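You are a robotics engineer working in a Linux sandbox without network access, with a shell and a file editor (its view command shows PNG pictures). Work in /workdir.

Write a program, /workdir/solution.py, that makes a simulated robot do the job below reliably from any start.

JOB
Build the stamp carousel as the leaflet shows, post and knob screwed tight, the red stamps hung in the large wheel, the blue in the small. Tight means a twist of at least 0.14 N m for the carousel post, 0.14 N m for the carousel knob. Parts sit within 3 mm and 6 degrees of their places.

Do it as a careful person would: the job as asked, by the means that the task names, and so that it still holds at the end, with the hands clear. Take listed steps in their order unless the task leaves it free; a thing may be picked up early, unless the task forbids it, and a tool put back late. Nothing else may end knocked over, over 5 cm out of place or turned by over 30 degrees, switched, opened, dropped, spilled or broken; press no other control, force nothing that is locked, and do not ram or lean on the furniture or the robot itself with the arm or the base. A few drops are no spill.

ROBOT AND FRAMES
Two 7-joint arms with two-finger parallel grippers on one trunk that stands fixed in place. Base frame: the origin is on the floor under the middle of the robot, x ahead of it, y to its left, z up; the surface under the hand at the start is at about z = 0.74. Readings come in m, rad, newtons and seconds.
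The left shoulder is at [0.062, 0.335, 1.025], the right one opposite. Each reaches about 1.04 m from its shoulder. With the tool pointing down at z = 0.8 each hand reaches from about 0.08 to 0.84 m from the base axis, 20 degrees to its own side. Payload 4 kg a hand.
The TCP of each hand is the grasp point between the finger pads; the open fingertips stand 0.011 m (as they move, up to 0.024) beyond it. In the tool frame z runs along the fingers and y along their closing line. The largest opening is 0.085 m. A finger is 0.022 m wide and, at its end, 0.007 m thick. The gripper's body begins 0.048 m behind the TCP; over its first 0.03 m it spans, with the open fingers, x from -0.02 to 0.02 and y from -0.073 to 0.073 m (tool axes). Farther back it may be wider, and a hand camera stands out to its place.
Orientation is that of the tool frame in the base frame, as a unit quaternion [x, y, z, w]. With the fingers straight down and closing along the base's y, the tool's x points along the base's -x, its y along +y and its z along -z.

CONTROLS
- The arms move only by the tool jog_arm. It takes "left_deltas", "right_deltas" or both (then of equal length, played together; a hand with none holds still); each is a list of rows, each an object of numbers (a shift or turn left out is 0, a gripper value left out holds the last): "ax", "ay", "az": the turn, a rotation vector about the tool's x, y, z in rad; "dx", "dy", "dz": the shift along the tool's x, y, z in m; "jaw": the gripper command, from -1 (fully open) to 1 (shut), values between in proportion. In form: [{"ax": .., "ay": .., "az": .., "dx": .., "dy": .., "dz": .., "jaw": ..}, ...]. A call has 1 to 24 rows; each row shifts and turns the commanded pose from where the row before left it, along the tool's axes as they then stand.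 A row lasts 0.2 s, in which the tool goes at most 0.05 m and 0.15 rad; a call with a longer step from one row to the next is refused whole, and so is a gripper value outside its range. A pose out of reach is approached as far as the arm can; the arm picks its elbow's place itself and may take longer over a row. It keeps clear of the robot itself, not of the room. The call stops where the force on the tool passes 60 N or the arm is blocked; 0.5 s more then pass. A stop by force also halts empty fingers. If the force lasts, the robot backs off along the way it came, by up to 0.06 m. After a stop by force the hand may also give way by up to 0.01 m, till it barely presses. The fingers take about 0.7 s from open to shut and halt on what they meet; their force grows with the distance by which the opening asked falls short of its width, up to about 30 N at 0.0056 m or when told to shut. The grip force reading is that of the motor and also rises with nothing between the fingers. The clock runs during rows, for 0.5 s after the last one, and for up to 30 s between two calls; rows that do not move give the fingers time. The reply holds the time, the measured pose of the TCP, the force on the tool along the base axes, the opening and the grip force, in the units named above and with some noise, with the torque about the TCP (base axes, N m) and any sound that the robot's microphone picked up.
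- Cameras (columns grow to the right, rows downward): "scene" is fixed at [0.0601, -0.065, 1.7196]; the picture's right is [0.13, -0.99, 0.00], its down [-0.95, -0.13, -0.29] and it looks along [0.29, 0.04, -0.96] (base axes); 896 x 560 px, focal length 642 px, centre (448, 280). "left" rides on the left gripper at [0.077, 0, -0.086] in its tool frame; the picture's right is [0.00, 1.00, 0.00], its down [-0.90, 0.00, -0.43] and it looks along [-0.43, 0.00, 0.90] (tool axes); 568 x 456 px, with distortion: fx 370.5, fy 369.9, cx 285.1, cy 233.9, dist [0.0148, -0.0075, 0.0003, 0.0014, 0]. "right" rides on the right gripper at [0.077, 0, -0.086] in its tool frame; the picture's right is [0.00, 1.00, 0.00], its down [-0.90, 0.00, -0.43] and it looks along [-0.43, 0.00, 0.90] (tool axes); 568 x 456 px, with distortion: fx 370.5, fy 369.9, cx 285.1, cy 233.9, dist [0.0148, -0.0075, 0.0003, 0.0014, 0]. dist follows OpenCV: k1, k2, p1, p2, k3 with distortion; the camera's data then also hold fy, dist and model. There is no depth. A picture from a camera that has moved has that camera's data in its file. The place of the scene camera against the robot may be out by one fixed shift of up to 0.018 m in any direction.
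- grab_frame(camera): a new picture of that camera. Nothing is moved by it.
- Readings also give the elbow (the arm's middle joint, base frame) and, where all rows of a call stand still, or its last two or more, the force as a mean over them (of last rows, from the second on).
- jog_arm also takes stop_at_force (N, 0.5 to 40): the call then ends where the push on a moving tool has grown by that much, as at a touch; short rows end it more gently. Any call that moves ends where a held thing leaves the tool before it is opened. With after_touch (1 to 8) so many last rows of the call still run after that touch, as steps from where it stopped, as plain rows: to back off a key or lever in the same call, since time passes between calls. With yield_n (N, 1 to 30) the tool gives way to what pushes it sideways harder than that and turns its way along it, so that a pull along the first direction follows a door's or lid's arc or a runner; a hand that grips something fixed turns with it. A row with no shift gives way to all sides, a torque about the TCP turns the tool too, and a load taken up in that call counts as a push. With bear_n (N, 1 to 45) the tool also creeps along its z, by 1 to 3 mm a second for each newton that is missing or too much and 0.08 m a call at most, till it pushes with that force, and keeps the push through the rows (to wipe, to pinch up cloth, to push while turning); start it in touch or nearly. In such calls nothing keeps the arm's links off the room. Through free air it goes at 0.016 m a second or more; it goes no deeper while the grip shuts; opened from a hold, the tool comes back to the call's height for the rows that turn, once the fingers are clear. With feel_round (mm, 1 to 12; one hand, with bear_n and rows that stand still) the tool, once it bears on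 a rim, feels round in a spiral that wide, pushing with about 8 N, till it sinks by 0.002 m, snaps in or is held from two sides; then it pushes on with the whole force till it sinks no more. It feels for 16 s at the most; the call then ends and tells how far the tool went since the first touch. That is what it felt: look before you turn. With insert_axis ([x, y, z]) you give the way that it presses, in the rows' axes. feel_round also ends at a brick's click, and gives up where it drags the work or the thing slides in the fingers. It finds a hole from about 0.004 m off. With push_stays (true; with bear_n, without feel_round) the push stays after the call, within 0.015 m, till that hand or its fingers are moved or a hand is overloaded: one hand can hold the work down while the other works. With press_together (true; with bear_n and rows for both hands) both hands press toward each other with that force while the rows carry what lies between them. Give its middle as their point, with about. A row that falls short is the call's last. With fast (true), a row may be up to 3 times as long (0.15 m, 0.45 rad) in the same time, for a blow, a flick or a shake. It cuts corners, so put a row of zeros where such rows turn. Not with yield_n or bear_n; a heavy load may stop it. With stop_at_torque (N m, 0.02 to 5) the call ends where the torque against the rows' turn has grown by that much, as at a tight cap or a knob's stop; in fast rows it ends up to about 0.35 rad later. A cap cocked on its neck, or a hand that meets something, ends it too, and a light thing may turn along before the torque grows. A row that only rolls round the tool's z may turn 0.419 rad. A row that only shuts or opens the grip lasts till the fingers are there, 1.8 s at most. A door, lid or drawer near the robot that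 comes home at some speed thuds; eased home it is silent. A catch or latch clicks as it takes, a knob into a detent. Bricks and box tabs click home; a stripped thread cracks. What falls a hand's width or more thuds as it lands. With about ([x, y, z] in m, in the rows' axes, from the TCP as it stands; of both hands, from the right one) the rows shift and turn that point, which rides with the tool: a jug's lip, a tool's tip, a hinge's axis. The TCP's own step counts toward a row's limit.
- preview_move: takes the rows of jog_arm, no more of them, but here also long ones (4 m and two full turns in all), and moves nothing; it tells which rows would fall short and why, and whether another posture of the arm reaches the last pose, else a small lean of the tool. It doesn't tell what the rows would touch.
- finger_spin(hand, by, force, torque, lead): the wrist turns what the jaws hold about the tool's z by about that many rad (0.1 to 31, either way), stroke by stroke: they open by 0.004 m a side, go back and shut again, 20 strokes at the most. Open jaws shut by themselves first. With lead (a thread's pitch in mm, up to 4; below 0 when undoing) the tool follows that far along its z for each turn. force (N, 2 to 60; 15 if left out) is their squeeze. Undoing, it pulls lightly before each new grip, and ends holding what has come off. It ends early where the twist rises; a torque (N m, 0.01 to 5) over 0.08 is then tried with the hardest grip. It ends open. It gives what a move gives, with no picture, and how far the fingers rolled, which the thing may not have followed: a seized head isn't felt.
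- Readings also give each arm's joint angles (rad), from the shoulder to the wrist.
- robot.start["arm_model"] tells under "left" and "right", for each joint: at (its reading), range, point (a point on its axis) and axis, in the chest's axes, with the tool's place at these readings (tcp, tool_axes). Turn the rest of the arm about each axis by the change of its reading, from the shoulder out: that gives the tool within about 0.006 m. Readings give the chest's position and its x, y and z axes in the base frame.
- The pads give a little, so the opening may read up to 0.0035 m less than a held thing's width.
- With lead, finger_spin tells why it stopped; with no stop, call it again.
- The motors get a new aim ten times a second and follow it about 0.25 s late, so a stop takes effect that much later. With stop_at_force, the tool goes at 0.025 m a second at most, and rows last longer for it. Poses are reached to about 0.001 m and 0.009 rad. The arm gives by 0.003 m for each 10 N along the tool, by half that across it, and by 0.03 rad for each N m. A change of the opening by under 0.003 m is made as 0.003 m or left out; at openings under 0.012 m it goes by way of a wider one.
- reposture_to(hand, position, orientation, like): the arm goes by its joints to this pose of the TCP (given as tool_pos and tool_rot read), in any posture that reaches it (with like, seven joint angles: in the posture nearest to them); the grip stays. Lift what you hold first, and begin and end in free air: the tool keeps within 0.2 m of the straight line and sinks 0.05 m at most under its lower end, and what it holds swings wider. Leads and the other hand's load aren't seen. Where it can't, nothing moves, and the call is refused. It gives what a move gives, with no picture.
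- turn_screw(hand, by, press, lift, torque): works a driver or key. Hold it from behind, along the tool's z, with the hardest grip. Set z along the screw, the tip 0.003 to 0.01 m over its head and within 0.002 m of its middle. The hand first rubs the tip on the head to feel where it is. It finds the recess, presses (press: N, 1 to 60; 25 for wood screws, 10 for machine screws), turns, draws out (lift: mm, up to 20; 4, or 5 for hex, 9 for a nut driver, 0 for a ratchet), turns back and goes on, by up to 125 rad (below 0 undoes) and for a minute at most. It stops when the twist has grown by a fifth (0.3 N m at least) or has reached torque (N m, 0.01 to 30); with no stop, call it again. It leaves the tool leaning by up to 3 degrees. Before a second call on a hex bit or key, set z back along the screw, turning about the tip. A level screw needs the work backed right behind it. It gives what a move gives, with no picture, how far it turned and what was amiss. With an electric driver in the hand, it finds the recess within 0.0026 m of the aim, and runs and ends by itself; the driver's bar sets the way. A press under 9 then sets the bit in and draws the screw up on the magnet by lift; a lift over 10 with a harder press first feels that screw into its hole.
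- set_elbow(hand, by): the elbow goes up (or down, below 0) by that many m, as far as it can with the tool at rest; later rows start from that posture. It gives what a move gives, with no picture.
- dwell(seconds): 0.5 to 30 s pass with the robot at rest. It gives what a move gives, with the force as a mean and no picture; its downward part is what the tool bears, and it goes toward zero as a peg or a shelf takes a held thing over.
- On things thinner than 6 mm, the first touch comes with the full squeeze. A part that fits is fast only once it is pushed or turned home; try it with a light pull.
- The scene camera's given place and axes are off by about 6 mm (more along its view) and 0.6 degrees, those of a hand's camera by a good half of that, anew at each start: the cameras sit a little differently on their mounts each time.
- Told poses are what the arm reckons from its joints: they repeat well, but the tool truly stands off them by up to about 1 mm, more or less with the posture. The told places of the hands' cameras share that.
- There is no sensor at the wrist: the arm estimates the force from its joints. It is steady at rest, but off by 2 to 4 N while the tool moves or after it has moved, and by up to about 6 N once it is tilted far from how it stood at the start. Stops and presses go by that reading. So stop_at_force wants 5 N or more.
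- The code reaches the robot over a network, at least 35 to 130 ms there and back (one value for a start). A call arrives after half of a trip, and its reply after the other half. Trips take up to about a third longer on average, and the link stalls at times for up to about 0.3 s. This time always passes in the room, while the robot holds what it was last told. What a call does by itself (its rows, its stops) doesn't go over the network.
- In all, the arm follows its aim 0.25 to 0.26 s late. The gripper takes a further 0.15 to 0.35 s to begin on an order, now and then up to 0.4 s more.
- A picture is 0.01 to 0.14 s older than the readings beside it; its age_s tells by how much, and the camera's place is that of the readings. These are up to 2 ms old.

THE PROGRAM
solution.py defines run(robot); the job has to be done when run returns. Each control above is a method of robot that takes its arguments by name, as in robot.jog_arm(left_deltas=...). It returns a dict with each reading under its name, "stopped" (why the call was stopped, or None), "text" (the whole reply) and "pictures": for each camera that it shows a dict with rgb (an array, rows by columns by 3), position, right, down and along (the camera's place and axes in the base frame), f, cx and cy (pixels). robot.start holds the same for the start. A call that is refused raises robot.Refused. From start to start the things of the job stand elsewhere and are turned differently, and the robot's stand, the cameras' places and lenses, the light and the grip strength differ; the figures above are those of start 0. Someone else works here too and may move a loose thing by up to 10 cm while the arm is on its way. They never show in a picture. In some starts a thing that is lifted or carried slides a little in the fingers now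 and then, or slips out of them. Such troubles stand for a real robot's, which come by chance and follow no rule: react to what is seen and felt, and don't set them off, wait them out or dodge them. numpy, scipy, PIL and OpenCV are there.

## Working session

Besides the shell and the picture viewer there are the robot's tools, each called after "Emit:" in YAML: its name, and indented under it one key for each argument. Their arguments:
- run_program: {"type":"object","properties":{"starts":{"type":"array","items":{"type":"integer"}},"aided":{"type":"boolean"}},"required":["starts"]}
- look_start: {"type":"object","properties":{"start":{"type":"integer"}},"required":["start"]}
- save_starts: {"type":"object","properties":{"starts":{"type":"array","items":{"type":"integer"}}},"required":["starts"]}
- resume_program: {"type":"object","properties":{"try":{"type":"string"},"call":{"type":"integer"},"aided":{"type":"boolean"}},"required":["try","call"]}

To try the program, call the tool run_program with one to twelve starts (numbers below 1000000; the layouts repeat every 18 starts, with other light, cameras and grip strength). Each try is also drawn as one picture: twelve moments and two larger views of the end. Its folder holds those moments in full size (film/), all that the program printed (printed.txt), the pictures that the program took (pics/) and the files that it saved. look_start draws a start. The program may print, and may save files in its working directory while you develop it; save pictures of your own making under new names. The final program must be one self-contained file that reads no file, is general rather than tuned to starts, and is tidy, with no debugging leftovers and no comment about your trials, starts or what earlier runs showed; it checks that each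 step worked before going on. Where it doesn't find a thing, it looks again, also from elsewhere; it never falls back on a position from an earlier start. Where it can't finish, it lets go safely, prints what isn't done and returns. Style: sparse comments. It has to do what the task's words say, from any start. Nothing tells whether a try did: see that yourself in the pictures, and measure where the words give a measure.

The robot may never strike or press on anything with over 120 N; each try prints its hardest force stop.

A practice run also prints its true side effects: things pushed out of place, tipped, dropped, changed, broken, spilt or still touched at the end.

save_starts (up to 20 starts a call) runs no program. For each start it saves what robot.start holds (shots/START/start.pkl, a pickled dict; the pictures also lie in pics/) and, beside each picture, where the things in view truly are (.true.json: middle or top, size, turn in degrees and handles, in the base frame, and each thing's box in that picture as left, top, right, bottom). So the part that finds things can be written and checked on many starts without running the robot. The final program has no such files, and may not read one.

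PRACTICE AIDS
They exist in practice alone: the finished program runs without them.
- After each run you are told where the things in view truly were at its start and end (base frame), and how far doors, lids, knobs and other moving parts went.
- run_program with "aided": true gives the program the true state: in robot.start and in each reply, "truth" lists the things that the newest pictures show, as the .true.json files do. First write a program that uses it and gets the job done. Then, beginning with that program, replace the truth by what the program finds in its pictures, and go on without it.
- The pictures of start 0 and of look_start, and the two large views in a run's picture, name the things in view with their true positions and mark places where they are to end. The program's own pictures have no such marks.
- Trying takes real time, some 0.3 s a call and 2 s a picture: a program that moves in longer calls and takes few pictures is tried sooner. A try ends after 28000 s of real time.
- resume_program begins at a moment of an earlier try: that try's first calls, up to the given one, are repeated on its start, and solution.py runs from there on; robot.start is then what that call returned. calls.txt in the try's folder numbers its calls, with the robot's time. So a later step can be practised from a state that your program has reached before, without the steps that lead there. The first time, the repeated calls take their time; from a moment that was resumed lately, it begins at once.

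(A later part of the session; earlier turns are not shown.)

```bash
cd /workdir && cat src/5_job.py
```

```text
# ---------------------------------------------------------------- handling

class Unfinished(Exception):
    """The job cannot be carried on."""


# Where the fingertips come on the upright part, and its width there (mm).
GRIPS = {'washer': (-3, 28), 'large': (7, 30), 'small': (7, 30), 'red': (46, 22), 'blue': (46, 22), 'post': (49, 25), 'knob': (17, 30)}
PAD = np.array([0, 0, TIP - 0.007])
KEEP_CLEAR, ORBIT = 0.102, 0.13  # radii round the spindle: where no loose part may be, and where parts are carried
# Poses of the left hand for pictures, from the base: over the table, over the spindle, and farther out.
SURVEY = np.array([(-0.05, 0.25, 1.06, 1.4, 0), (-0.17, 0.14, 1.06, 0.6, 0), (0.02, 0.08, 1.06, 0.4, 0),
                   (0, 0, 0.95, 0.4, 0), (0, 0, 0.99, 2.4, 0), (0, 0, 0.97, 4.4, 0)])
OUTSKIRTS = np.array([(-0.12, 0.42, 1.04, 1.6, 0), (0.06, 0.36, 1.04, 0.8, 0), (0.08, 0.16, 0.98, 0.6, 0),
                      (-0.15, 0.03, 0.92, 3.0, 0), (-0.2, 0.22, 0.98, 2.4, 0)])


def lean(hold):
    """The tool's tilt at which the held part is upright."""
    return np.arctan2(hold.axis[0], -hold.axis[2])


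def footprint(thing):
    """Its middle, and how far from that it reaches sideways."""
    middle = (thing.points.min(0) + thing.points.max(0)) / 2
    return middle, np.hypot(*(thing.points - middle)[:, :2].T).max()


class Hands:
    """Looks for parts, picks them up and sets them down."""

    def __init__(self, robot):
        self.robot, self.scene = robot, None
        self.arms = [Arm(robot, 'left'), Arm(robot, 'right')]
        self.arm, self.tried = self.arms[0], []

    def other(self, arm):
        return self.arms[arm is self.arms[0]]

    def orbit(self, start, goal):
        """Waypoints that carry a part low round the carousel, to be lifted beside it and away from the table's edge."""
        centre = self.scene.base.o
        begin = bearing(start[:3] - centre)
        sweep = wrap((bearing(goal[:3] - centre) if apart(goal, centre) > 0.03 else np.clip(begin, -np.pi / 2, np.pi / 2)) - begin)
        lead_in = abs(apart(start, centre) - ORBIT) + MM
        return [np.r_[(centre + ORBIT * heading(begin + share * sweep))[:2], 0,
                      start[3:] + (goal - start)[3:] * (lead_in + share * ORBIT * abs(sweep)) / (lead_in + ORBIT * abs(sweep))]
                for share in np.linspace(0, 1, int(abs(sweep) / 0.5) + 2)]

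    def routes(self, arm, goal, opening=None):
        """Yields the lowest clear ways to the goal: up, across and down."""
        def gaps(poses):
            return self.scene.gaps(poses, opening or arm.opening, arm.held and arm.hold, [arm.held], height=0.01)

        def margin(pose):
            return min(0.012, *(min(0.6 * gap, 0.005) + 0.3 * apart(pose, end) + 0.03 * abs(pose - end)[3:].sum() for end, gap in ends))
        ends = list(zip((arm.pose, goal), gaps([arm.pose, goal])))
        inbound = arm.held and apart(goal, self.scene.base.o) < ORBIT and apart(arm.pose, self.scene.base.o) > KEEP_CLEAR
        for detour in [self.orbit(arm.pose, goal), []] if inbound else [[]]:
            low = [arm.pose] + detour
            for z in np.arange(arm.pose[2] if detour else max(arm.pose[2], goal[2]), 1.16, 0.015):
                path = [arm.drawn_in(level(p, z)) for p in low] + [arm.drawn_in(level(p, max(z, goal[2]))) for p in (low[-1], goal)] + [goal]
                path = [b for a, b in zip([arm.pose] + path, path) if np.abs(a - b).max() > 1e-6] or [goal]
                poses = list(between(arm.pose, path, 0.01, 0.15))
                if ends[1][1] > MM and all(gap >= margin(pose) for pose, gap in zip(poses, gaps(poses))):
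                    yield path
                    break

    def use(self, arm):
        """Gets the other hand out of the way."""
        self.arm = arm
        self.park(self.other(arm))

    def park(self, arm):
        if np.abs(arm.pose - arm.home).max() > 0.02:
            over = [arm.drawn_in(level(arm.pose, max(1.05, arm.pose[2]))), arm.home]
            arm.move(*(next(self.routes(arm, arm.home), over) if self.scene else over))

    def travel(self, arm, goal, then=(), opening=None):
        """Goes to the goal if it can go on from there as given; tells whether it went."""
        self.use(arm)
        for path in self.routes(arm, goal, opening):
            if arm.can(*path, *then):
                if not arm.move(*path, stride=0.02 if arm.held else 0.045, opening=opening):
                    raise Mishap('the %s hand was stopped on its way' % arm.side)
                return True
            log('   cannot', arm.side, goal, len(path)) #DEV
        log('   no way', arm.side, goal) #DEV
        return False

    def views_from(self, arm, poses):
        views = []
        for pose in poses:
            while min(self.scene.gaps([arm.drawn_in(pose)], 0.085)) < 0.025 and pose[2] < 1.12:
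                pose = raised(pose, 0.02)
            with contextlib.suppress(Mishap):
                if self.travel(arm, arm.drawn_in(pose), opening=0.085):
                    views.append(arm.look())
        return views

    def views_over(self, arm, poses):
        poses = np.r_[self.scene.base.o[:2], 0, 0, 0] + poses * [1, arm.sign, 1, arm.sign, 1]
        lowest = max(t.top for t in self.scene.things) + 0.05
        return self.views_from(arm, [level(pose, max(pose[2], lowest)) for pose in poses])

    def views_round(self, point, height, spread):
        """Pictures of a place from three sides."""
        arm = min(self.arms, key=lambda a: np.linalg.norm(point - a.shoulder) - 0.15 * (a is self.arm))
        yaw = bearing(point - arm.shoulder) + arm.sign * 1.0
        return self.views_from(arm, [np.r_[(point + spread * heading(yaw + a))[:2], height, yaw, 0] for a in (np.pi, 1.6, -1.6)])

    def views_under(self, sides):
        """Slanting pictures of what lies under the wheels."""
        views = []
        for side in sides:
            point = self.scene.base.o + ORBIT * heading(side) + 0.1 * UP
            options = [(arm, np.r_[point, yaw, -0.4]) for arm in self.arms for yaw in yaws_like(side + np.pi, 2 * np.pi)]
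            arm, pose = min(options, key=lambda o: o[0].strain(o[1]) ** 4 + 0.4 * (o[0] is not self.arm))
            views += self.views_from(arm, [pose])
        return views

    def find_base(self):
        ground = TABLE + MAT_THICKNESS
        for (x, y), arm in itertools.product(((0.38, 0.05), (0.30, 0.25), (0.50, 0.20)), self.arms):
            self.use(arm)
            arm.move(np.array([x, y * arm.sign, 1.10, 0.3 * arm.sign, 0]))
            view = arm.look()
            spots = sorted(round_spots(view, 'base', ground), key=lambda s: -s[0])[:4]
            fits = [fit(Thing('base', np.r_[p[:2], ground]), [view], [], standing('base'), (8, 4, 2)) for _, p in spots]
            best = max(fits, key=lambda t: t.support, default=None)
            log('base', [(t.o, round(float(t.support), 2)) for t in fits]) #DEV
            if best and best.support > 0.35:
                return best
        raise Unfinished('the carousel base was not found')

    def survey(self):
        scene = self.scene = Scene(self.find_base())
        views = {}
        for arm in self.arms:
            views[arm] = self.views_over(arm, SURVEY)
            calibrate(arm, views[arm], [scene.base, scene.mat], (12, 8, 5, 3, 2))
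            log('first', arm.side, scene.base.o * 1000) #DEV
        every = [view for arm in self.arms for view in views[arm]]
        scene.find_leaflet(every)
        scene.detect(every)
        for arm in self.arms:
            calibrate(arm, views[arm], [scene.mat] + scene.things, (3, 2, 1.5))
            log('eye', arm.side, arm.eye * 1000, 'base', scene.base.o * 1000) #DEV
        if not scene.complete:
            self.search()
        for thing in scene.loose('washer', 'post'):
            if thing.tilt < 0.1 and (thing.kind == 'post' or thing.o[2] > scene.floor(thing.o) + PEG_HEIGHT / 2):
                scene.things.append(Thing('cup' if thing.kind == 'post' else 'peg', np.r_[thing.o[:2], scene.floor(thing.o)]))
        for t in scene.loose(): log('  ', t.kind, t.o, round(np.degrees(t.tilt)), round(t.support, 2)) #DEV

    def examine(self, views, least):
        self.scene.refresh(views)
        self.scene.detect(views, least)

    def search(self):
        """Looks round the place where a part was lost, then farther and farther afield, till none is missing."""
        place, self.scene.lost_at, views = self.scene.lost_at, None, []
        rounds = [functools.partial(self.views_over, arm, poses) for poses in (SURVEY, OUTSKIRTS) for arm in (self.arm, self.other(self.arm))]
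        rounds.insert(1, functools.partial(self.views_under, np.arange(1, 8) * np.pi / 4))
        if place is not None:
            rounds.insert(0, functools.partial(self.views_round, place, 1.0, 0.07))
        for k, pictures in enumerate(rounds):
            log('search', k, [k for k in PARTS if self.scene.missing(k)], place) #DEV
            views += pictures()
            self.examine(views, 0.56 if k < 2 else 0.47)
            if self.scene.complete:
                break
        self.scene.lost_at = None

    def inspect(self, thing):
        """Measures a tipped part anew, close up."""
        side = bearing(thing.mark - self.scene.base.o)
        views = self.views_round(thing.mark, 0.88, 0.05) if self.lies_free(thing) else self.views_under(side + np.array([-0.7, 0, 0.7]))
        self.scene.forget(thing)
        self.scene.detect(views, 0.56)
        found = min(self.scene.loose(thing.kind), key=lambda t: apart(t.mark, thing.mark), default=None)
        if found is None or apart(found.mark, thing.mark) > 0.02:
            raise Mishap('the %s is not where it was' % NAMES[thing.kind])
        log('inspected', found.kind, found.o, found.axis, np.degrees(found.tilt), found.support) #DEV
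        return found

    def grasps(self, arm, thing, tilts):
        """Yields the reachable ways to take the part: pose and width. Unless it is lying, the tilts count from its axis."""
        tips, width = MM * np.array(GRIPS[thing.kind])
        if thing.lying:
            places, yaws = [(MARKS[thing.kind], width)], yaws_like(bearing(thing.axis), np.pi)
            places += [(0.008, 2 * thing.radius)] * (thing.kind in ('red', 'blue'))
        else:
            places = [(tips + TIP - PAD[2], width)]
            yaws = [yaw for yaw in yaws_like(0, np.pi / 12) if abs(thing.axis @ heading(yaw + np.pi / 2)) < 0.15]
        for (height, width), yaw, tilt in itertools.product(places, yaws, tilts):
            rise, slant = (0, 0) if thing.lying else (min(0.011 * abs(tilt), 0.0025), np.arcsin(thing.axis @ heading(yaw)))
            pose = self.scene.off_floor(pose_at(thing.at(height + rise), PAD - [0.006 * np.sin(tilt), 0, 0], yaw, tilt + slant))
            if arm.strain(pose) < 1:
                yield pose, width

    def room(self, pose, opening, hold=None, ignore=(), way=UP):
        """The clearance on the last stretch to the pose."""
        least, stretch = 1.0, (pose + np.r_[back * way, 0, 0] for back in (0, 0.015, 0.03, 0.05, 0.07, 0.1))
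        for gap in self.scene.gaps(stretch, opening, hold, ignore):
            least = min(least, gap)
            if least < 0.002:
                break
        return least

    def tries(self, pose):
        """How often a hand has been there, so that what failed is not simply repeated."""
        return sum((abs(pose - old) < [0.006, 0.006, 0.006, 0.1, 0.1]).all() for old in self.tried)

    def pick(self, thing, options):
        """Grips the part by the best of the options (cost, arm, pose, width) that has room; returns the arm or None."""
        ranked = []
        for cost, arm, pose, width in options:
            room = self.room(pose, width + PLAY, ignore=[thing])
            if room > 0.002:
                ranked.append((cost - 800 * min(room, 0.008) + 5 * self.tries(pose), arm, pose, width))
        for _, arm, pose, width in sorted(ranked, key=lambda o: o[0])[:30]:
            hover = level(pose, max(thing.top + 0.015, self.scene.mat.o[2] + 0.07) + TIP)
            if self.travel(arm, hover, then=[pose], opening=width + PLAY):
                log('pick', thing.kind, arm.side, pose, 'room', round(self.room(pose, width + PLAY, ignore=[thing]), 4), len(ranked)) #DEV
                self.tried.append(pose)
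                self.close_on(arm, thing, pose + self.sight(arm, thing, 0.007), width)
                return arm
        return None

    def sight(self, arm, thing, leeway):
        """Checks in a new picture that the part and its neighbours are still there; returns how far it has shifted."""
        before, views = thing.mark, [arm.look()]
        seen = refit(thing, views, self.scene.without(thing), AROUND)
        log('   sight', (seen.mark - before) * 1000, round(seen.support, 2), round(seen.shown, 2)) #DEV
        if seen.support < 0.38:
            self.scene.forget(thing)
            raise Mishap('the %s is not where it was' % NAMES[thing.kind])
        thing.o, thing.R = seen.o, seen.R
        if not self.scene.refresh(views) or apart(seen.mark, before) > leeway:
            raise Mishap('things have moved')
        return np.r_[seen.mark - before, 0, 0]

    def close_on(self, arm, thing, pose, width):
        if not arm.creep(level(pose, arm.pose[2]), pose):
            self.scene.forget(thing)
            raise Mishap('the fingers met something on the way down')
        self.sight(arm, thing, 0.004 if thing.tilt < 0.25 else 0.007)
        arm.grip(0)
        if abs(arm.opening - width) > 0.004:
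            log('   grip', arm.opening) #DEV
            arm.grip(width + PLAY)
            self.scene.forget(thing)
            raise Mishap('the %s was not gripped' % NAMES[thing.kind])
        # The pads centre the part and square its axis.
        hold = thing.seen_from(arm.p, arm.R)
        hold.shift(np.r_[0, -hold.mark[1], 0, np.cross(hold.axis, unit(hold.axis * [1, 0, 1]))], hold.mark)
        arm.take(thing, hold)
        arm.taken_at, arm.taken_from, arm.gripped = arm.pose, thing.bottom, arm.opening
        seen = fit(thing, [arm.look()], self.scene.without(thing), slack(xy=0.001), (3, 2, 1))
        log('   grip', arm.opening, hold.o * 1000, (seen.o - thing.o) @ arm.R * 1000, round(seen.support, 2)) #DEV
        if seen.support > 0.4:
            arm.take(thing, seen.seen_from(arm.p, arm.R))

    def measure_hold(self, arm):
        """Measures how the part sits in the fingers now: as before, slid down, or else turned. Gives the view if it was seen."""
        thing, view, (x, y, _), still, pads = arm.held, arm.look(), arm.R.T, np.zeros(3), arm.p + arm.R @ PAD

        def attempt(doubt, slid, turned, along, across, tilt):
            start = copy.copy(thing)
            start.shift(np.r_[-slid * MM * UP, still], pads)
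            start.shift(np.r_[still, turned * y], pads)
            freedom = np.array([np.r_[across * MM * x, still], np.r_[0.4 * MM * y, still], np.r_[along * MM * UP, still],
                                np.r_[still, tilt * y], np.r_[still, 0.03 * thing.axis * (thing.kind in WHEELS)]]).T
            seen = fit(start, [view], self.scene.without(thing), freedom, (4, 2, 1), pads)
            return seen.support - doubt, seen
        fits = [attempt(0, 0, 0, 0, 0.3, 0)] + [attempt(0.07, slid, 0, 3, 0.2, 0) for slid in range(0, 16, 5)]
        fits += [attempt(0.14, slid, 0, 3, 1, 0.06) for slid in (0, 5)]
        if fits[0][0] < 0.4 and max(f[0] for f in fits) < 0.55:
            fits += [attempt(0.07, slid, 0, 3, 0.2, 0) for slid in range(20, 46, 5)]
            fits += [attempt(0.14 + 0.015 * abs(k), slid, 0.15 * k, 3, 1, 0.08) for slid in range(0, 40, 6) for k in range(-8, 9)]
        seen = max(fits, key=lambda f: f[0])[1]
        hold = seen.seen_from(arm.p, arm.R)
        log('   hold', (hold.o - arm.hold.o) * 1000, round(lean(hold) - lean(arm.hold), 3), np.array([f[1].support for f in fits[:7]] + [seen.support]).round(2), round(seen.shown, 2)) #DEV
        if seen.support > 0.42:
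            arm.take(thing, hold)
            return view
        arm.jog([arm.pose] * 3)  # notices if it is gone
        return None

    def check_hold(self, arm, tilt):
        """Makes sure that the held part is upright within that tilt; gives the view."""
        view = self.measure_hold(arm)
        if view is None or arm.held.tilt > tilt:
            raise Mishap('the %s sits askew in the fingers' % NAMES[arm.held.kind])
        return view

    def lift(self, arm):
        thing, before = arm.held, arm.hold.mark
        upright = thing.tilt < 0.25
        if not arm.move(raised(arm.pose, 0.03), stride=0.01):
            raise Mishap('the %s could not be lifted' % NAMES[thing.kind])
        self.check_hold(arm, 0.25 if upright else np.pi)
        if upright and np.linalg.norm(arm.hold.mark - before) > 0.005:
            raise Mishap('the %s slid in the fingers' % NAMES[thing.kind])

    def release(self, arm):
        """Opens the fingers and lifts them clear of the part."""
        thing, arm.held = arm.held, None
        arm.grip(arm.opening + PLAY - 0.002)
        arm.move(level(arm.pose, max(arm.pose[2] + 0.04, thing.top + 0.02 + TIP)), stride=0.015)

    def openness(self, spot, size, cylinders):
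        """The room round a part of that size at the spot."""
        ring = np.r_[spot[:2], self.scene.floor(spot)] + arc(size / MM + 10, 10, circle(24))[:, :3]
        return min(apart(spot, self.scene.base.o) - KEEP_CLEAR - size + 0.01, self.scene.gap(ring, cylinders))

    def landings(self, arm, tilt, taker, margin):
        """Yields poses with that much room which put the held part on the mat at that tool tilt, the handiest first."""
        scene, hold, options, axes = self.scene, arm.hold, [], frame([0, 0, 0, 0, tilt])
        model = Thing(hold.kind, axes @ hold.o, axes @ hold.R)
        middle, size = footprint(model)
        height, cylinders, upright = middle[2] - model.bottom, solids(scene.without(arm.held)), model.tilt < 0.25
        for cell in itertools.product(np.arange(-0.12, 0.13, 0.02), np.arange(-0.26, 0.27, 0.02), [0]):
            spot = scene.mat.place(np.array(cell))
            spare, awkward = apart(spot, scene.base.o) - KEEP_CLEAR - size, taker.stretch(np.r_[spot + 0.08 * UP, 0, 0])
            if (scene.inset(spot) < min(size, 0.04) + margin or (upright and spare < 2 * margin) or awkward > 0.9
                    or scene.gap(spot[None] + 0.005 * UP, cylinders) < min(hold.radius + margin, 0.03)):
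                continue
            cost = 2 * apart(spot, arm.pose) + awkward ** 2 - 30 * self.openness(spot, size, cylinders)
            cost += 8 * max(0.0, -cell[0] - 0.03)  # away from the table's edge
            for yaw in yaws_like(0, np.pi / 6):
                pose = scene.off_floor(pose_at(spot + height * UP, middle @ axes, yaw, tilt))
                if arm.strain(pose) < 0.9:
                    options.append((cost + 0.15 * abs(yaw - arm.pose[3]) + arm.strain(pose) ** 2, pose))
        for _, pose in sorted(options, key=lambda o: o[0]):
            again = scene.off_floor(pose_at(pose[:3] + frame(pose) @ hold.mark, PAD, pose[3], 0.8 * np.sign(model.axis[0])))
            if (self.room(pose, 0.04, hold, [arm.held]) > margin
                    and (upright or (arm.strain(again) < 0.9 and self.room(again, 0.04, ignore=[arm.held]) > margin))):
                yield pose

    def tilts_to_rest(self, hold):
        """The tool tilts that stand the held part up, or else lay it on its side."""
        sides = [lean(hold) + k * np.radians(LYING[hold.kind][0]) for k in (-1, 1) if hold.kind in LYING]
        return [tilt for tilt in [lean(hold)] + sorted(wrap(np.array(sides)), key=abs) if abs(tilt) < 1.0]

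    def set_down(self, arm, taker=None):
        """Puts the held part on a free spot that the taker reaches, upright if it can be, or else back where it was."""
        thing = arm.held
        spots = [itertools.islice(self.landings(arm, tilt, taker or arm, margin), 10)
                 for tilt in self.tilts_to_rest(arm.hold) for margin in (0.01, 0.005)]
        pose = next((p for p in itertools.chain(*spots, [arm.taken_at]) if self.travel(arm, raised(p, 0.03), then=[p])), None)
        if pose is None:
            raise Mishap('there is no free spot for the %s' % NAMES[thing.kind])
        spot, upright = thing.o, thing.tilt < 0.25
        self.measure_hold(arm)
        if upright and thing.tilt > 0.02:
            arm.move(pose_at(spot, arm.hold.o, pose[3], np.clip(lean(arm.hold), pose[4] - 0.25, pose[4] + 0.25)))
        self.let_down(arm)

    def let_down(self, arm):
        """Lowers the held part onto what is under it and lets go."""
        thing, scene = arm.held, self.scene
        rest = scene.off_floor(raised(arm.pose, scene.floor(thing.o) - thing.bottom))
        if arm.creep(raised(rest, 0.004)):
            arm.creep(rest, stride=0.0015)
        log('set down', thing.kind, arm.side, arm.pose, thing.o, np.degrees(thing.tilt)) #DEV
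        self.release(arm)
        thing.R = spin(thing.yaw) if thing.tilt < 0.25 else thing.R
        ground = arm.taken_from if apart(arm.pose, arm.taken_at) < 0.004 else scene.floor(thing.o)
        thing.o = thing.o + (ground - thing.bottom) * UP
        self.sight(arm, thing, 0.015)

    def lies_free(self, thing):
        """Whether nothing of the carousel is above the part."""
        roofs = solids([t for t in self.scene.things if not t.loose and t.bottom > thing.bottom + 0.02])
        return all(self.scene.gap(thing.points + up * UP, roofs) > MM for up in np.arange(0.01, 0.1, 0.006) if thing.top + up > 0.78)

    def pinches(self, arm, thing):
        """Yields the reachable ways to get the fingers either side of a part, however it lies: pose and width."""
        heights, yaws = CYLINDERS[thing.kind][:, 1:].mean(1), yaws_like(bearing(thing.axis), np.pi / 8)
        for height, yaw, tilt in itertools.product(heights, yaws, (0, -0.4, 0.4, 0.7, 1.0, 1.2)):
            pad = [-0.009 * np.sign(tilt), 0, TIP - 0.002] if thing.kind == 'washer' else PAD  # a thin part needs the lowest corner
            pose = self.scene.off_floor(pose_at(thing.at(height), pad, yaw, tilt))
            x, y, z = thing.seen_from(pose[:3], frame(pose)).points.T
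            y = y[(abs(x) < 0.013) & (z < TIP + 0.002)]
            if len(y) > 5 and np.ptp(y) < 0.085 - PLAY and arm.strain(pose) < 1:
                yield pose + np.r_[frame(pose)[:, 1] * (y.min() + y.max()) / 2, 0, 0], np.ptp(y)

    def way_out(self, thing, pose, opening):
        """The best clear path, if any, that takes a pinched part into the open: up, across, down, and the hand away."""
        scene, hold, cylinders = self.scene, thing.seen_from(pose[:3], frame(pose)), solids(self.scene.without(thing))
        middle, size = footprint(thing)
        spots = [middle + length * heading(angle) for length in np.arange(0.04, 0.2, 0.03) for angle in circle(16)]
        spots.sort(key=lambda p: apart(p, middle) - 6 * self.openness(p, size, cylinders) - 3 * min(scene.inset(p), 0.04))
        for spot, up in itertools.product(spots[:12], (0.003, 0.025, 0.075)):
            end = pose + np.r_[spot - middle + (scene.floor(spot) - scene.floor(middle)) * UP, 0, 0]
            path = [raised(pose, up), level(end, pose[2] + up), end, backed(end, 0.07)]
            poses = between(raised(pose, min(up, 0.025)), path[up < 0.03:], 0.008, 1)  # at first it may touch its neighbours
            if all(gap > MM for gap in scene.gaps(poses, opening, hold, [thing], -0.004)):
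        return None

    def drag(self, thing):
        """Pinches a part wherever there is room and draws it into the open; tells whether a hand got at it."""
        options = []
        for arm in self.arms:
            for (pose, width), play in itertools.product(self.pinches(arm, thing), (PLAY, 0.007)):
                room = self.room(pose, width + play, ignore=[thing], way=-frame(pose)[:, 2])
                cost = abs(pose[4]) + arm.strain(pose) + self.tries(pose) - 200 * (play + min(room, 0.006))
                if room > MM:
                    options.append((cost + thing.lying * abs(wrap(pose[3] - bearing(thing.axis), np.pi / 2)), arm, pose, width + play))
        for _, arm, pose, opening in sorted(options, key=lambda o: o[0])[:30]:
            path = self.way_out(thing, pose, opening)
            if path is not None and self.travel(arm, backed(pose, 0.07), then=[pose, *path], opening=opening):
                log('drag', thing.kind, arm.side, pose, opening, path[1] - pose) #DEV
                self.tried.append(pose)
                seen = refit(thing, [arm.look()], self.scene.without(thing), AROUND)
                shift = np.r_[seen.mark - thing.mark, 0, 0] * (seen.support > 0.45)  # the wheel may hide it
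                if arm.creep(arm.pose + shift, pose + shift):
                    arm.grip(0)
                    arm.creep(*path[:2] + shift)
                    arm.creep(level(arm.pose, path[2][2]))
                    arm.grip(opening + 0.003)
                    thing.o = thing.o + (arm.pose - pose)[:3]
                arm.creep(backed(arm.pose, 0.07))
                self.scene.forget(thing)
                self.search()
                return True
        return False

    def shift(self, thing, taker=None):
        """Moves a part to a free spot, upright or at least so that it can be stood up next; tells whether a hand got at it."""
        thing = self.inspect(thing) if thing.tilt > 0.25 else thing
        tilts = np.arange(-5, 6) * 0.2 if thing.lying else (0,) if thing.kind == 'washer' else (0, 0.3, -0.3, 0.6, -0.6)
        options = []
        for arm in self.arms if self.lies_free(thing) else []:
            for pose, width in self.grasps(arm, thing, tilts):
                hold = thing.seen_from(pose[:3], frame(pose))
                rests = self.tilts_to_rest(hold)
                by_mark = np.linalg.norm(hold.mark - PAD) < 0.02 or not thing.lying
                if rests and (by_mark or rests[0] != lean(hold)):
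                    cost = 2 * max(abs(pose[4]), abs(rests[0])) + 3 * (rests[0] != lean(hold)) + arm.strain(pose) ** 2
                    options.append((cost + 0.1 * abs(pose[3] - arm.pose[3]) + 0.3 * (arm is not self.arm), arm, pose, width))
        arm = self.pick(thing, options)
        if arm is None:
            return self.drag(thing)
        self.lift(arm)
        self.set_down(arm, taker)
        return True

    def move_aside(self, thing, taker=None):
        """Moves the part, or else one that hems it in."""
        near = sorted((t for t in self.scene.loose() if apart(t.mark, thing.mark) < 0.1), key=lambda t: apart(t.mark, thing.mark))
        if not any(self.shift(t, taker) for t in near if t in self.scene.things):
            raise Mishap('no hand can get at the %s' % NAMES[thing.kind])

    def fetch(self, arm, thing, yaw, tilt=0.0):
        """Grips an upright part from above, or else makes that possible; tells whether it is held."""
        options = [(abs(pose[3] - yaw) + abs(pose[3] - arm.pose[3]) + 3 * arm.strain(pose) ** 2, arm, pose, width)
                   for pose, width in self.grasps(arm, thing, [tilt])]
        if thing.tilt < 0.25 and self.pick(thing, options):
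            return True
        self.move_aside(thing, arm)
        return False

    def recover(self):
        """Brings the working hand back to a safe, empty state."""
        arm = self.arm
        if arm.dropped:
            self.scene.forget(arm.held)
            arm.held = None
        elif arm.held and self.measure_hold(arm) and arm.held.tilt < 0.05 and apart(arm.pose, arm.taken_at) < 0.003:
            self.let_down(arm)
        elif arm.pose[2] < 1.08:
            arm.creep(arm.drawn_in(raised(arm.pose, 0.06)))
        if arm.held:
            self.set_down(arm)

    def leave(self):
        for _ in range(3):
            with contextlib.suppress(Mishap, self.robot.Refused):
                if self.arm.held:
                    self.recover()
                self.park(self.arm)
                self.park(self.other(self.arm))
                return
```

```bash
cd /workdir && cat src/6_build.py
```

```text
# ---------------------------------------------------------------- the carousel

# The leaflet's steps: a part with the heights over the mat (mm) of its seat and of the spindle's tip, or stamps with their wheel.
STEPS = [('washer', 80, 120), ('large', 85, 120), ('red', 'large'), ('post', 108, 120),
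         ('washer', 184, 222), ('small', 189, 222), ('blue', 'small'), ('knob', 211, 222)]
STAMPS = {'large': 'red', 'small': 'blue'}
HANG = 0.039  # of a stamp's underside below its wheel's
TURNS = {'post': 4, 'knob': 6}  # from the first touch of the threads to the seat
SNUG, TIGHT = 0.2, (0.3, 0.24, 0.18)  # N m, with room for the error of the arm's estimate; less only where the fingers slip


class Builder(Hands):
    def __init__(self, robot):
        super().__init__(robot)
        self.stack, self.hung, self.doubtful, self.step, self.troubled = [], {}, set(), STEPS[0], False

    def slot(self, wheel, k):
        """Its direction, and the place of the stamp that hangs in it."""
        _, pitch, slots = WHEELS[wheel.kind]
        angle = wheel.yaw + 2 * np.pi * k / slots
        return angle, wheel.o + pitch * MM * heading(angle) - HANG * UP

    def track(self, thing, views, shifts=(), least=0.4):
        """Measures the carousel by one of its parts, a wheel's turn also by its stamps; tells whether that part was seen."""
        laden, stamps = copy.copy(thing), [stamp for (wheel, _), stamp in self.hung.items() if wheel is thing]
        laden.riders = [stamp.seen_from(thing.o, thing.R) for stamp in stamps]
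        seen = refit(laden, views, self.scene.without(thing, *stamps), shifts)
        log('   track', thing.kind, (seen.o - thing.o)[:2] * 1000, round(np.degrees(seen.yaw), 1), round(seen.support, 2), round(seen.shown, 2)) #DEV
        if seen.support < least or seen.shown < (0.12 if thing.kind in WHEELS else 0.3):
            return False
        thing.R = seen.R
        seen = fit(Thing(thing.kind, seen.o, seen.R), views, self.scene.without(thing), slack(xy=0.001), (2, 1.2))
        for part in [self.scene.base] + self.stack:
            part.o = np.r_[seen.o[:2], part.o[2]]
        for (wheel, k), stamp in self.hung.items():
            stamp.o = self.slot(wheel, k)[1]
        return True

    def find_spindle(self, views):
        return any(self.track(t, views) for t in self.stack[::-1] + [self.scene.base] if t.kind != 'washer')

    def examine(self, views, least):
        """Also follows the carousel, checks its slots, and finds a part that was left on the spindle."""
        scene, wheels = self.scene, [t for t in self.stack if t.kind in WHEELS]
        self.hung = {slot: stamp for slot, stamp in self.hung.items() if stamp in scene.things}
        for thing in wheels or [scene.base]:
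            near = nearest_views(views, thing.mark, 4)
            if not self.track(thing, near):
                spots = sorted((s for view in near for s in round_spots(view, thing.kind, thing.o[2])), key=lambda s: -s[0])
                self.track(thing, near, [p - thing.o for _, p in spots[:3]], 0.55)
        for wheel, k in ((wheel, k) for wheel in wheels for k in range(WHEELS[wheel.kind][2])):
            angle, place = self.slot(wheel, k)
            stamp = self.hung.get((wheel, k)) or Thing(STAMPS[wheel.kind], place)
            seen = refit(stamp, nearest_views(views, stamp.mark, 4), scene.without(stamp), np.outer([0.005, 0.01], heading(angle)))
            log('   slot', wheel.kind, k, (wheel, k) in self.hung, (seen.o - stamp.o)[:2] * 1000, round(seen.support, 2), round(seen.shown, 2)) #DEV
            if stamp in scene.things and seen.shown > 0.5 and seen.support < 0.25:
                scene.forget(self.hung.pop((wheel, k)))
            elif stamp not in scene.things and seen.support > least and scene.missing(stamp.kind):
                stamp.loose, self.hung[wheel, k] = False, stamp
                scene.things.append(stamp)
            if stamp in scene.things and seen.support > least and apart(seen.o, place) > 0.0025:
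                self.doubtful.add((wheel, k))
        super().examine(views, least)
        kind, *heights = self.step
        if len(heights) == 2 and scene.missing(kind):
            fits = [fit(Thing(kind, scene.base.at(z * MM)), nearest_views(views, scene.base.at(z * MM), 4), scene.without(),
                        slack(xy=0.001, z=0.002), (3, 1.5)) for z in range(heights[0], heights[1] + 2, 4)]
            if kind in WHEELS:
                fits = [refit(t, nearest_views(views, t.o, 4), scene.without()) for t in fits]
            best = max(fits, key=lambda t: t.support)
            log('   on the spindle?', kind, best.o, best.support) #DEV
            scene.things += [best] * bool(best.support > least)

    def on_spindle(self, thing):
        return apart(thing.o, self.scene.base.o) < 0.005 and thing.tilt < 0.25

    def clear_ground(self):
        """Moves one part that stands too near the spindle; tells whether there was one."""
        near = [t for t in self.scene.loose() if t.kind != 'large' and not self.on_spindle(t)
                and np.hypot(*(t.points - self.scene.base.o)[:, :2].T).min() < KEEP_CLEAR]
        if near:
            self.move_aside(near[0])
        return bool(near)

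    def stand_up(self):
        """Sees to one tipped part, while there is most room for that; tells whether none was left that can be got at."""
        return not any(self.shift(t) for t in self.scene.loose() if t.tilt > 0.25 and t in self.scene.things)

    def available(self, kind):
        if not self.scene.loose(kind):
            self.search()
        if not self.scene.loose(kind):
            raise Unfinished('a %s cannot be found' % NAMES[kind])
        return self.scene.loose(kind)

    def handiness(self, arm, thing):
        """Lower is better; over 1 the arm cannot take the part where it is."""
        stretch = arm.stretch(np.r_[thing.mark + 0.02 * UP, 0, 0])
        return 2.0 if stretch > 0.98 else 0.6 * stretch + 0.3 * (arm is not self.arm)

    def mount(self, kind, seat, tip):
        """Makes one attempt to put a part on the spindle; tells whether it is on."""
        scene = self.scene
        seat, tip = scene.base.o[2] + seat * MM, scene.base.o[2] + tip * MM
        above = np.r_[scene.base.o[:2], tip + 0.06, 0, 0]
        arm, thing = min(itertools.product(self.arms, self.available(kind)), key=lambda o: self.handiness(*o)
                         + 3 * (o[0].stretch(above) > 0.98) + (o[1].tilt > 0.25) - 2 * self.on_spindle(o[1]))
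        yaw = bearing(scene.base.o - arm.shoulder) + arm.sign * (2.6 if kind in TURNS else 1.6)
        if kind in WHEELS and not self.on_spindle(thing) and self.travel(arm, above + [0, 0, 0, yaw, 0]):
            if not self.find_spindle([arm.look()]):  # now, as the wheel will hide it
                raise Mishap('the carousel is not where it was')
        if not self.fetch(arm, thing, yaw):
            return False
        if not self.on_spindle(thing):
            self.lift(arm)
            self.line_up(arm, seat, tip, yaw)
        self.thread(arm, seat + TURNS.get(kind, 0) * PITCH * MM, tip)
        if kind in TURNS:
            self.screw(arm, seat)
        thing.o, thing.R = np.r_[scene.base.o[:2], seat], spin(thing.yaw)
        self.release(arm)
        seen = refit(thing, [arm.look()], scene.without(thing))
        log('   mounted', (seen.o - thing.o) * 1000, round(seen.support, 2), round(seen.shown, 2)) #DEV
        if seen.support < 0.3:
            scene.forget(thing)
            raise Mishap('the %s is not on its seat' % NAMES[kind])
        thing.R, thing.loose = seen.R, False
        self.stack.append(thing)
        return True

    def line_up(self, arm, seat, tip, easy):
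        """Brings the held part just over the spindle's tip, at about the easy yaw."""
        thing, base = arm.held, self.scene.base

        def over(z, yaw):
            return pose_at(np.r_[base.o[:2], z], arm.hold.o, yaw, lean(arm.hold))
        yaws = yaws_like(easy, 0.5)
        if thing.kind in WHEELS:  # two slots lie along the mat, as the leaflet shows them
            yaws = yaws_like(arm.pose[3] + self.scene.mat.yaw + np.pi / 2 - thing.yaw, 2 * np.pi / WHEELS[thing.kind][2])
        for yaw in sorted(yaws, key=lambda a: abs(a - easy))[:5]:
            if self.travel(arm, over(tip + 0.02, yaw), then=[over(seat, yaw)]):
                break
        else:
            raise Mishap('the %s hand does not reach the spindle' % arm.side)
        view = self.check_hold(arm, 0.05 if thing.kind in TURNS else 0.15)
        if thing.kind not in WHEELS and not self.find_spindle([view]):
            raise Mishap('the carousel is not where it was')
        arm.settle(over(tip + 0.004, yaw))
        log('mount', thing.kind, arm.side, arm.pose, 'off', (thing.o - base.o)[:2] * 1000) #DEV

    def thread(self, arm, rest, tip):
        """Lowers the held part over the spindle till it rests at that height, feeling round where it catches."""
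        thing = arm.held
        leeway = 0.003 if thing.kind in TURNS else 0.012  # a loose fit slides down the rest by itself

        def lower(z, stride):
            return thing.o[2] < z or arm.creep(raised(arm.pose, z - thing.o[2]), stride=stride)
        for _ in range(3):
            lower(max(rest, tip - 0.016), 0.001) and lower(rest + 0.003, 0.003) and lower(rest - 0.0015, 0.001)
            if thing.o[2] > rest + leeway and thing.kind in TURNS:
                self.measure_hold(arm)
            log('   lowered', (thing.o[2] - rest) * 1000, arm.reply[arm.side + '_force']) #DEV
            if thing.o[2] > rest + leeway:
                arm.feel(3 if thing.o[2] > tip - 0.004 else 2)
            if thing.o[2] < rest + 0.003 or (thing.o[2] < rest + leeway and not lower(rest, 0.002)):
                return
        raise Mishap('the %s does not go down the spindle' % NAMES[thing.kind])

    def screw(self, arm, seat):
        """Screws the part down, and checks by the turns it took that the twist comes from its seat."""
        thing, (tips, width), needed = arm.held, MM * np.array(GRIPS[arm.held.kind]), TURNS[arm.held.kind]
        turns = max(0.0, needed - (thing.o[2] + MM - seat) / (PITCH * MM))  # it may have been left part way down
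        while turns < needed + 3:
            rolled, snug = arm.twist(4 * np.pi, SNUG)
            turns += max(rolled / (2 * np.pi), 0.25)
            # The fingers ride up the part as they turn it.
            arm.creep(level(arm.pose, seat + max(needed - turns, 0) * PITCH * MM + tips + TIP), stride=0.002)
            if snug and turns < needed / 2:
                for _ in range(3):
                    if arm.opening > width + 0.003:
                        arm.twist(-4 * np.pi, 1.0)
                break
            if (snug or turns > needed + 1) and any(arm.twist(0.5, torque, force=60)[1] for torque in TIGHT):
                return
        if arm.opening > width + 0.003:
            self.release(arm)
            self.scene.forget(thing)
        raise Mishap('the thread of the %s did not take' % NAMES[thing.kind])

    def hanging_poses(self, arm, wheel, k, hold):
        """The ways into a slot, best first: a cost, and the poses beside the rim, in the slot and at rest."""
        angle, place = self.slot(wheel, k)
        beside = place + (wheel.radius + hold.radius + 0.01 - apart(place, wheel.o)) * heading(angle)
        ways = []
        for swing, cost in ((0, 0), (0.45, 0.5), (-0.45, 0.5), (np.pi, 1.5), (np.pi - 0.45, 2), (np.pi + 0.45, 2)):
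            for yaw in yaws_like(angle + swing, 2 * np.pi):
                way = [pose_at(point + up * UP, hold.o, yaw, lean(hold)) for point, up in ((beside, 0.013), (place, 0.013), (place, 0.0005))]
                strain = max(map(arm.strain, way))
                if strain < 1:
                    ways.append((cost + 2 * strain ** 4 + self.tries(way[0]), way))
        return sorted(ways, key=lambda w: w[0])

    def ways_in(self, arm, wheel, k):
        """The best ways into a slot for a stamp that is yet to be taken: cost, poses and hold. Leaning, the hand reaches farther."""
        kind, ways = STAMPS[wheel.kind], []
        for tilt in (0, -0.2, 0.2):
            axes = frame([0, 0, 0, 0, tilt])
            hold = Thing(kind, [0, 0, TIP] - GRIPS[kind][0] * MM * axes[2], axes.T)
            ways += [(cost + 6 * abs(tilt), way, hold) for cost, way in self.hanging_poses(arm, wheel, k, hold)]
        return sorted(ways, key=lambda w: w[0])[:4]

    def in_the_way(self, poses, hold):
        return [t for t in self.scene.loose() if min(self.scene.gaps(poses, 0.032, hold, self.scene.without(t))) < 0.005]

    def hang(self, kind, wheel):
        """Makes one attempt to hang a stamp; tells whether the wheel was full."""
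        scene, wheel = self.scene, next(t for t in self.stack if t.kind == wheel)
        for k in [k for w, k in self.doubtful if w is wheel]:
            self.revisit(wheel, k)
        empty = [k for k in range(WHEELS[wheel.kind][2]) if (wheel, k) not in self.hung]
        if not empty:
            return True
        stamps, choices = self.available(kind), []

        def far(arm, point):
            return np.linalg.norm(point - self.other(arm).shoulder) - np.linalg.norm(point - arm.shoulder)
        for arm, k in itertools.product(self.arms, empty):
            for cost, way, hold in self.ways_in(arm, wheel, k):
                obstacles = self.in_the_way(way, hold)
                for stamp in stamps:
                    others = [t for t in obstacles if t is not stamp]
                    trouble = 3 * (self.handiness(arm, stamp) > 1) + (stamp.tilt > 0.25) + 2 * len(others) + 0.5 * cost
                    # Each hand begins with the stamps and slots that the other one reaches worst.
                    order = 0.3 * (arm is not self.arm) - far(arm, stamp.o) - far(arm, way[1][:3])
                    choices.append((trouble + order, arm, k, way[0], stamp, others))
        if not choices:
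            raise Unfinished('a slot of the %s is out of reach' % NAMES[wheel.kind])
        _, arm, k, planned, stamp, others = min(choices, key=lambda c: c[0])
        if others:
            self.move_aside(others[0])
        if others or not self.fetch(arm, stamp, *planned[3:]):
            return False
        self.lift(arm)
        for k, way in ((j, way) for j in sorted(empty, key=lambda j: j != k) for _, way in self.hanging_poses(arm, wheel, j, arm.hold)):
            if min(scene.gaps(way, 0.032, arm.hold, [stamp, wheel])) > 0.002 and self.travel(arm, way[0], then=way[1:]):
                self.tried.append(way[0])
                self.insert(arm, wheel, k)
                self.check_slot(arm, wheel, k)
                return False
        self.tried.append(planned)
        raise Mishap('no free slot can be reached')

    def insert(self, arm, wheel, k):
        """Slides the held stamp into the slot beside it and lets it down."""
        stamp, view, yaw = arm.held, self.check_hold(arm, 0.12), arm.pose[3]
        in_view = np.cos(yaw - self.slot(wheel, k)[0]) > 0  # else the fingers hide the wheel
        if in_view and not self.track(wheel, [view]):
            raise Mishap('the carousel is not where it was')
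        ways, place = [way for _, way in self.hanging_poses(arm, wheel, k, arm.hold)], self.slot(wheel, k)[1]
        beside, inside, rest = min(ways or [[arm.pose] * 3], key=lambda way: abs(way[0][3] - yaw))
        if arm.creep(beside, inside) and apart(stamp.o, place) < 0.005:
            arm.creep(rest, stride=0.003)
        if stamp.o[2] > place[2] + 0.003:
            self.measure_hold(arm)
        log('hang', stamp.kind, k, arm.side, arm.pose, 'off', (stamp.o - place) * 1000, arm.reply[arm.side + '_force']) #DEV
        if stamp.o[2] > place[2] + 0.003 or stamp.tilt > 0.12:
            arm.move(level(arm.pose, inside[2]), beside, stride=0.01)
            raise Mishap('the stamp did not go into the slot')
        self.release(arm)
        stamp.o, stamp.R, stamp.loose, self.hung[wheel, k] = place, np.eye(3), False, stamp

    def check_slot(self, arm, wheel, k):
        """Looks at the hung stamp under the hand, and sets it right if it is off its place."""
        for _ in range(3):
            stamp, views = self.hung.pop((wheel, k)), [arm.look()]
            self.track(wheel, views)
            angle, place = self.slot(wheel, k)
            stamp.o, self.hung[wheel, k] = place, stamp
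            seen = refit(stamp, views, self.scene.without(stamp), AROUND + [0.01 * heading(angle)])
            log('   hung', (seen.o - stamp.o) * 1000, round(seen.support, 2), round(seen.shown, 2)) #DEV
            if seen.support < 0.35:
                self.scene.forget(stamp)
                raise Mishap('the stamp did not stay in its slot')
            if apart(seen.o, place) < 0.0025:
                return
            stamp.o, (tips, width) = seen.o, MM * np.array(GRIPS[stamp.kind])
            self.close_on(arm, stamp, pose_at(stamp.at(tips + 0.002), [0, 0, TIP], *arm.pose[3:]), width)
            rest = pose_at(place, arm.hold.o, arm.pose[3], lean(arm.hold))
            arm.creep(raised(arm.pose, 0.004), raised(rest, 0.004), rest, stride=0.003)
            self.release(arm)
        print('A %s may be off its place.' % NAMES[stamp.kind])

    def revisit(self, wheel, k):
        self.doubtful.remove((wheel, k))
        ways = sorted(((cost, arm, way[2]) for arm in self.arms for cost, way, _ in self.ways_in(arm, wheel, k)), key=lambda w: w[0])
        for _, arm, rest in ways:
            if (wheel, k) in self.hung and self.travel(arm, raised(rest, 0.04), then=[rest], opening=0.034):
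                return self.check_slot(arm, wheel, k)

    def persist(self, attempt, patience):
        """Repeats the attempt, recovering from so many mishaps, till it says that it is done; tells whether it did."""
        for _ in range(60):
            try:
                if self.troubled:
                    self.recover()
                    self.search()
                    self.troubled = False
                if attempt():
                    return True
            except Mishap as mishap:
                print('Trouble: %s.' % mishap)
                self.troubled, patience = True, patience - 1
                if patience < 0:
                    break
        return False

    def do(self, step):
        self.step = step
        self.persist(self.stand_up, 2)
        if not self.persist(lambda: not self.clear_ground() and (self.hang if len(step) == 2 else self.mount)(*step), 12):
            raise Unfinished('the %s could not be put in place' % NAMES[step[0]])

    def review(self):
        """Looks the carousel over and hangs again any stamp that has come out."""
        self.examine(self.views_over(self.arm, SURVEY[3:]), 0.56)
        for step in STEPS:
            if len(step) == 2:
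                self.do(step)


def run(robot):
    builder = Builder(robot)
    to_do = [(NAMES[step[0]] + 's' * (len(step) == 2), functools.partial(builder.do, step)) for step in STEPS]
    to_do = [('finding the parts', builder.survey)] + to_do + [('the last check', builder.review)]
    try:
        while to_do:
            to_do[0][1]()
            del to_do[0]
        print('The carousel is built.')
    except (Unfinished, Mishap, robot.Refused) as reason:
        print('Stopped: %s. Not done: %s.' % (reason, ', '.join(name for name, _ in to_do)))
    builder.leave()
```

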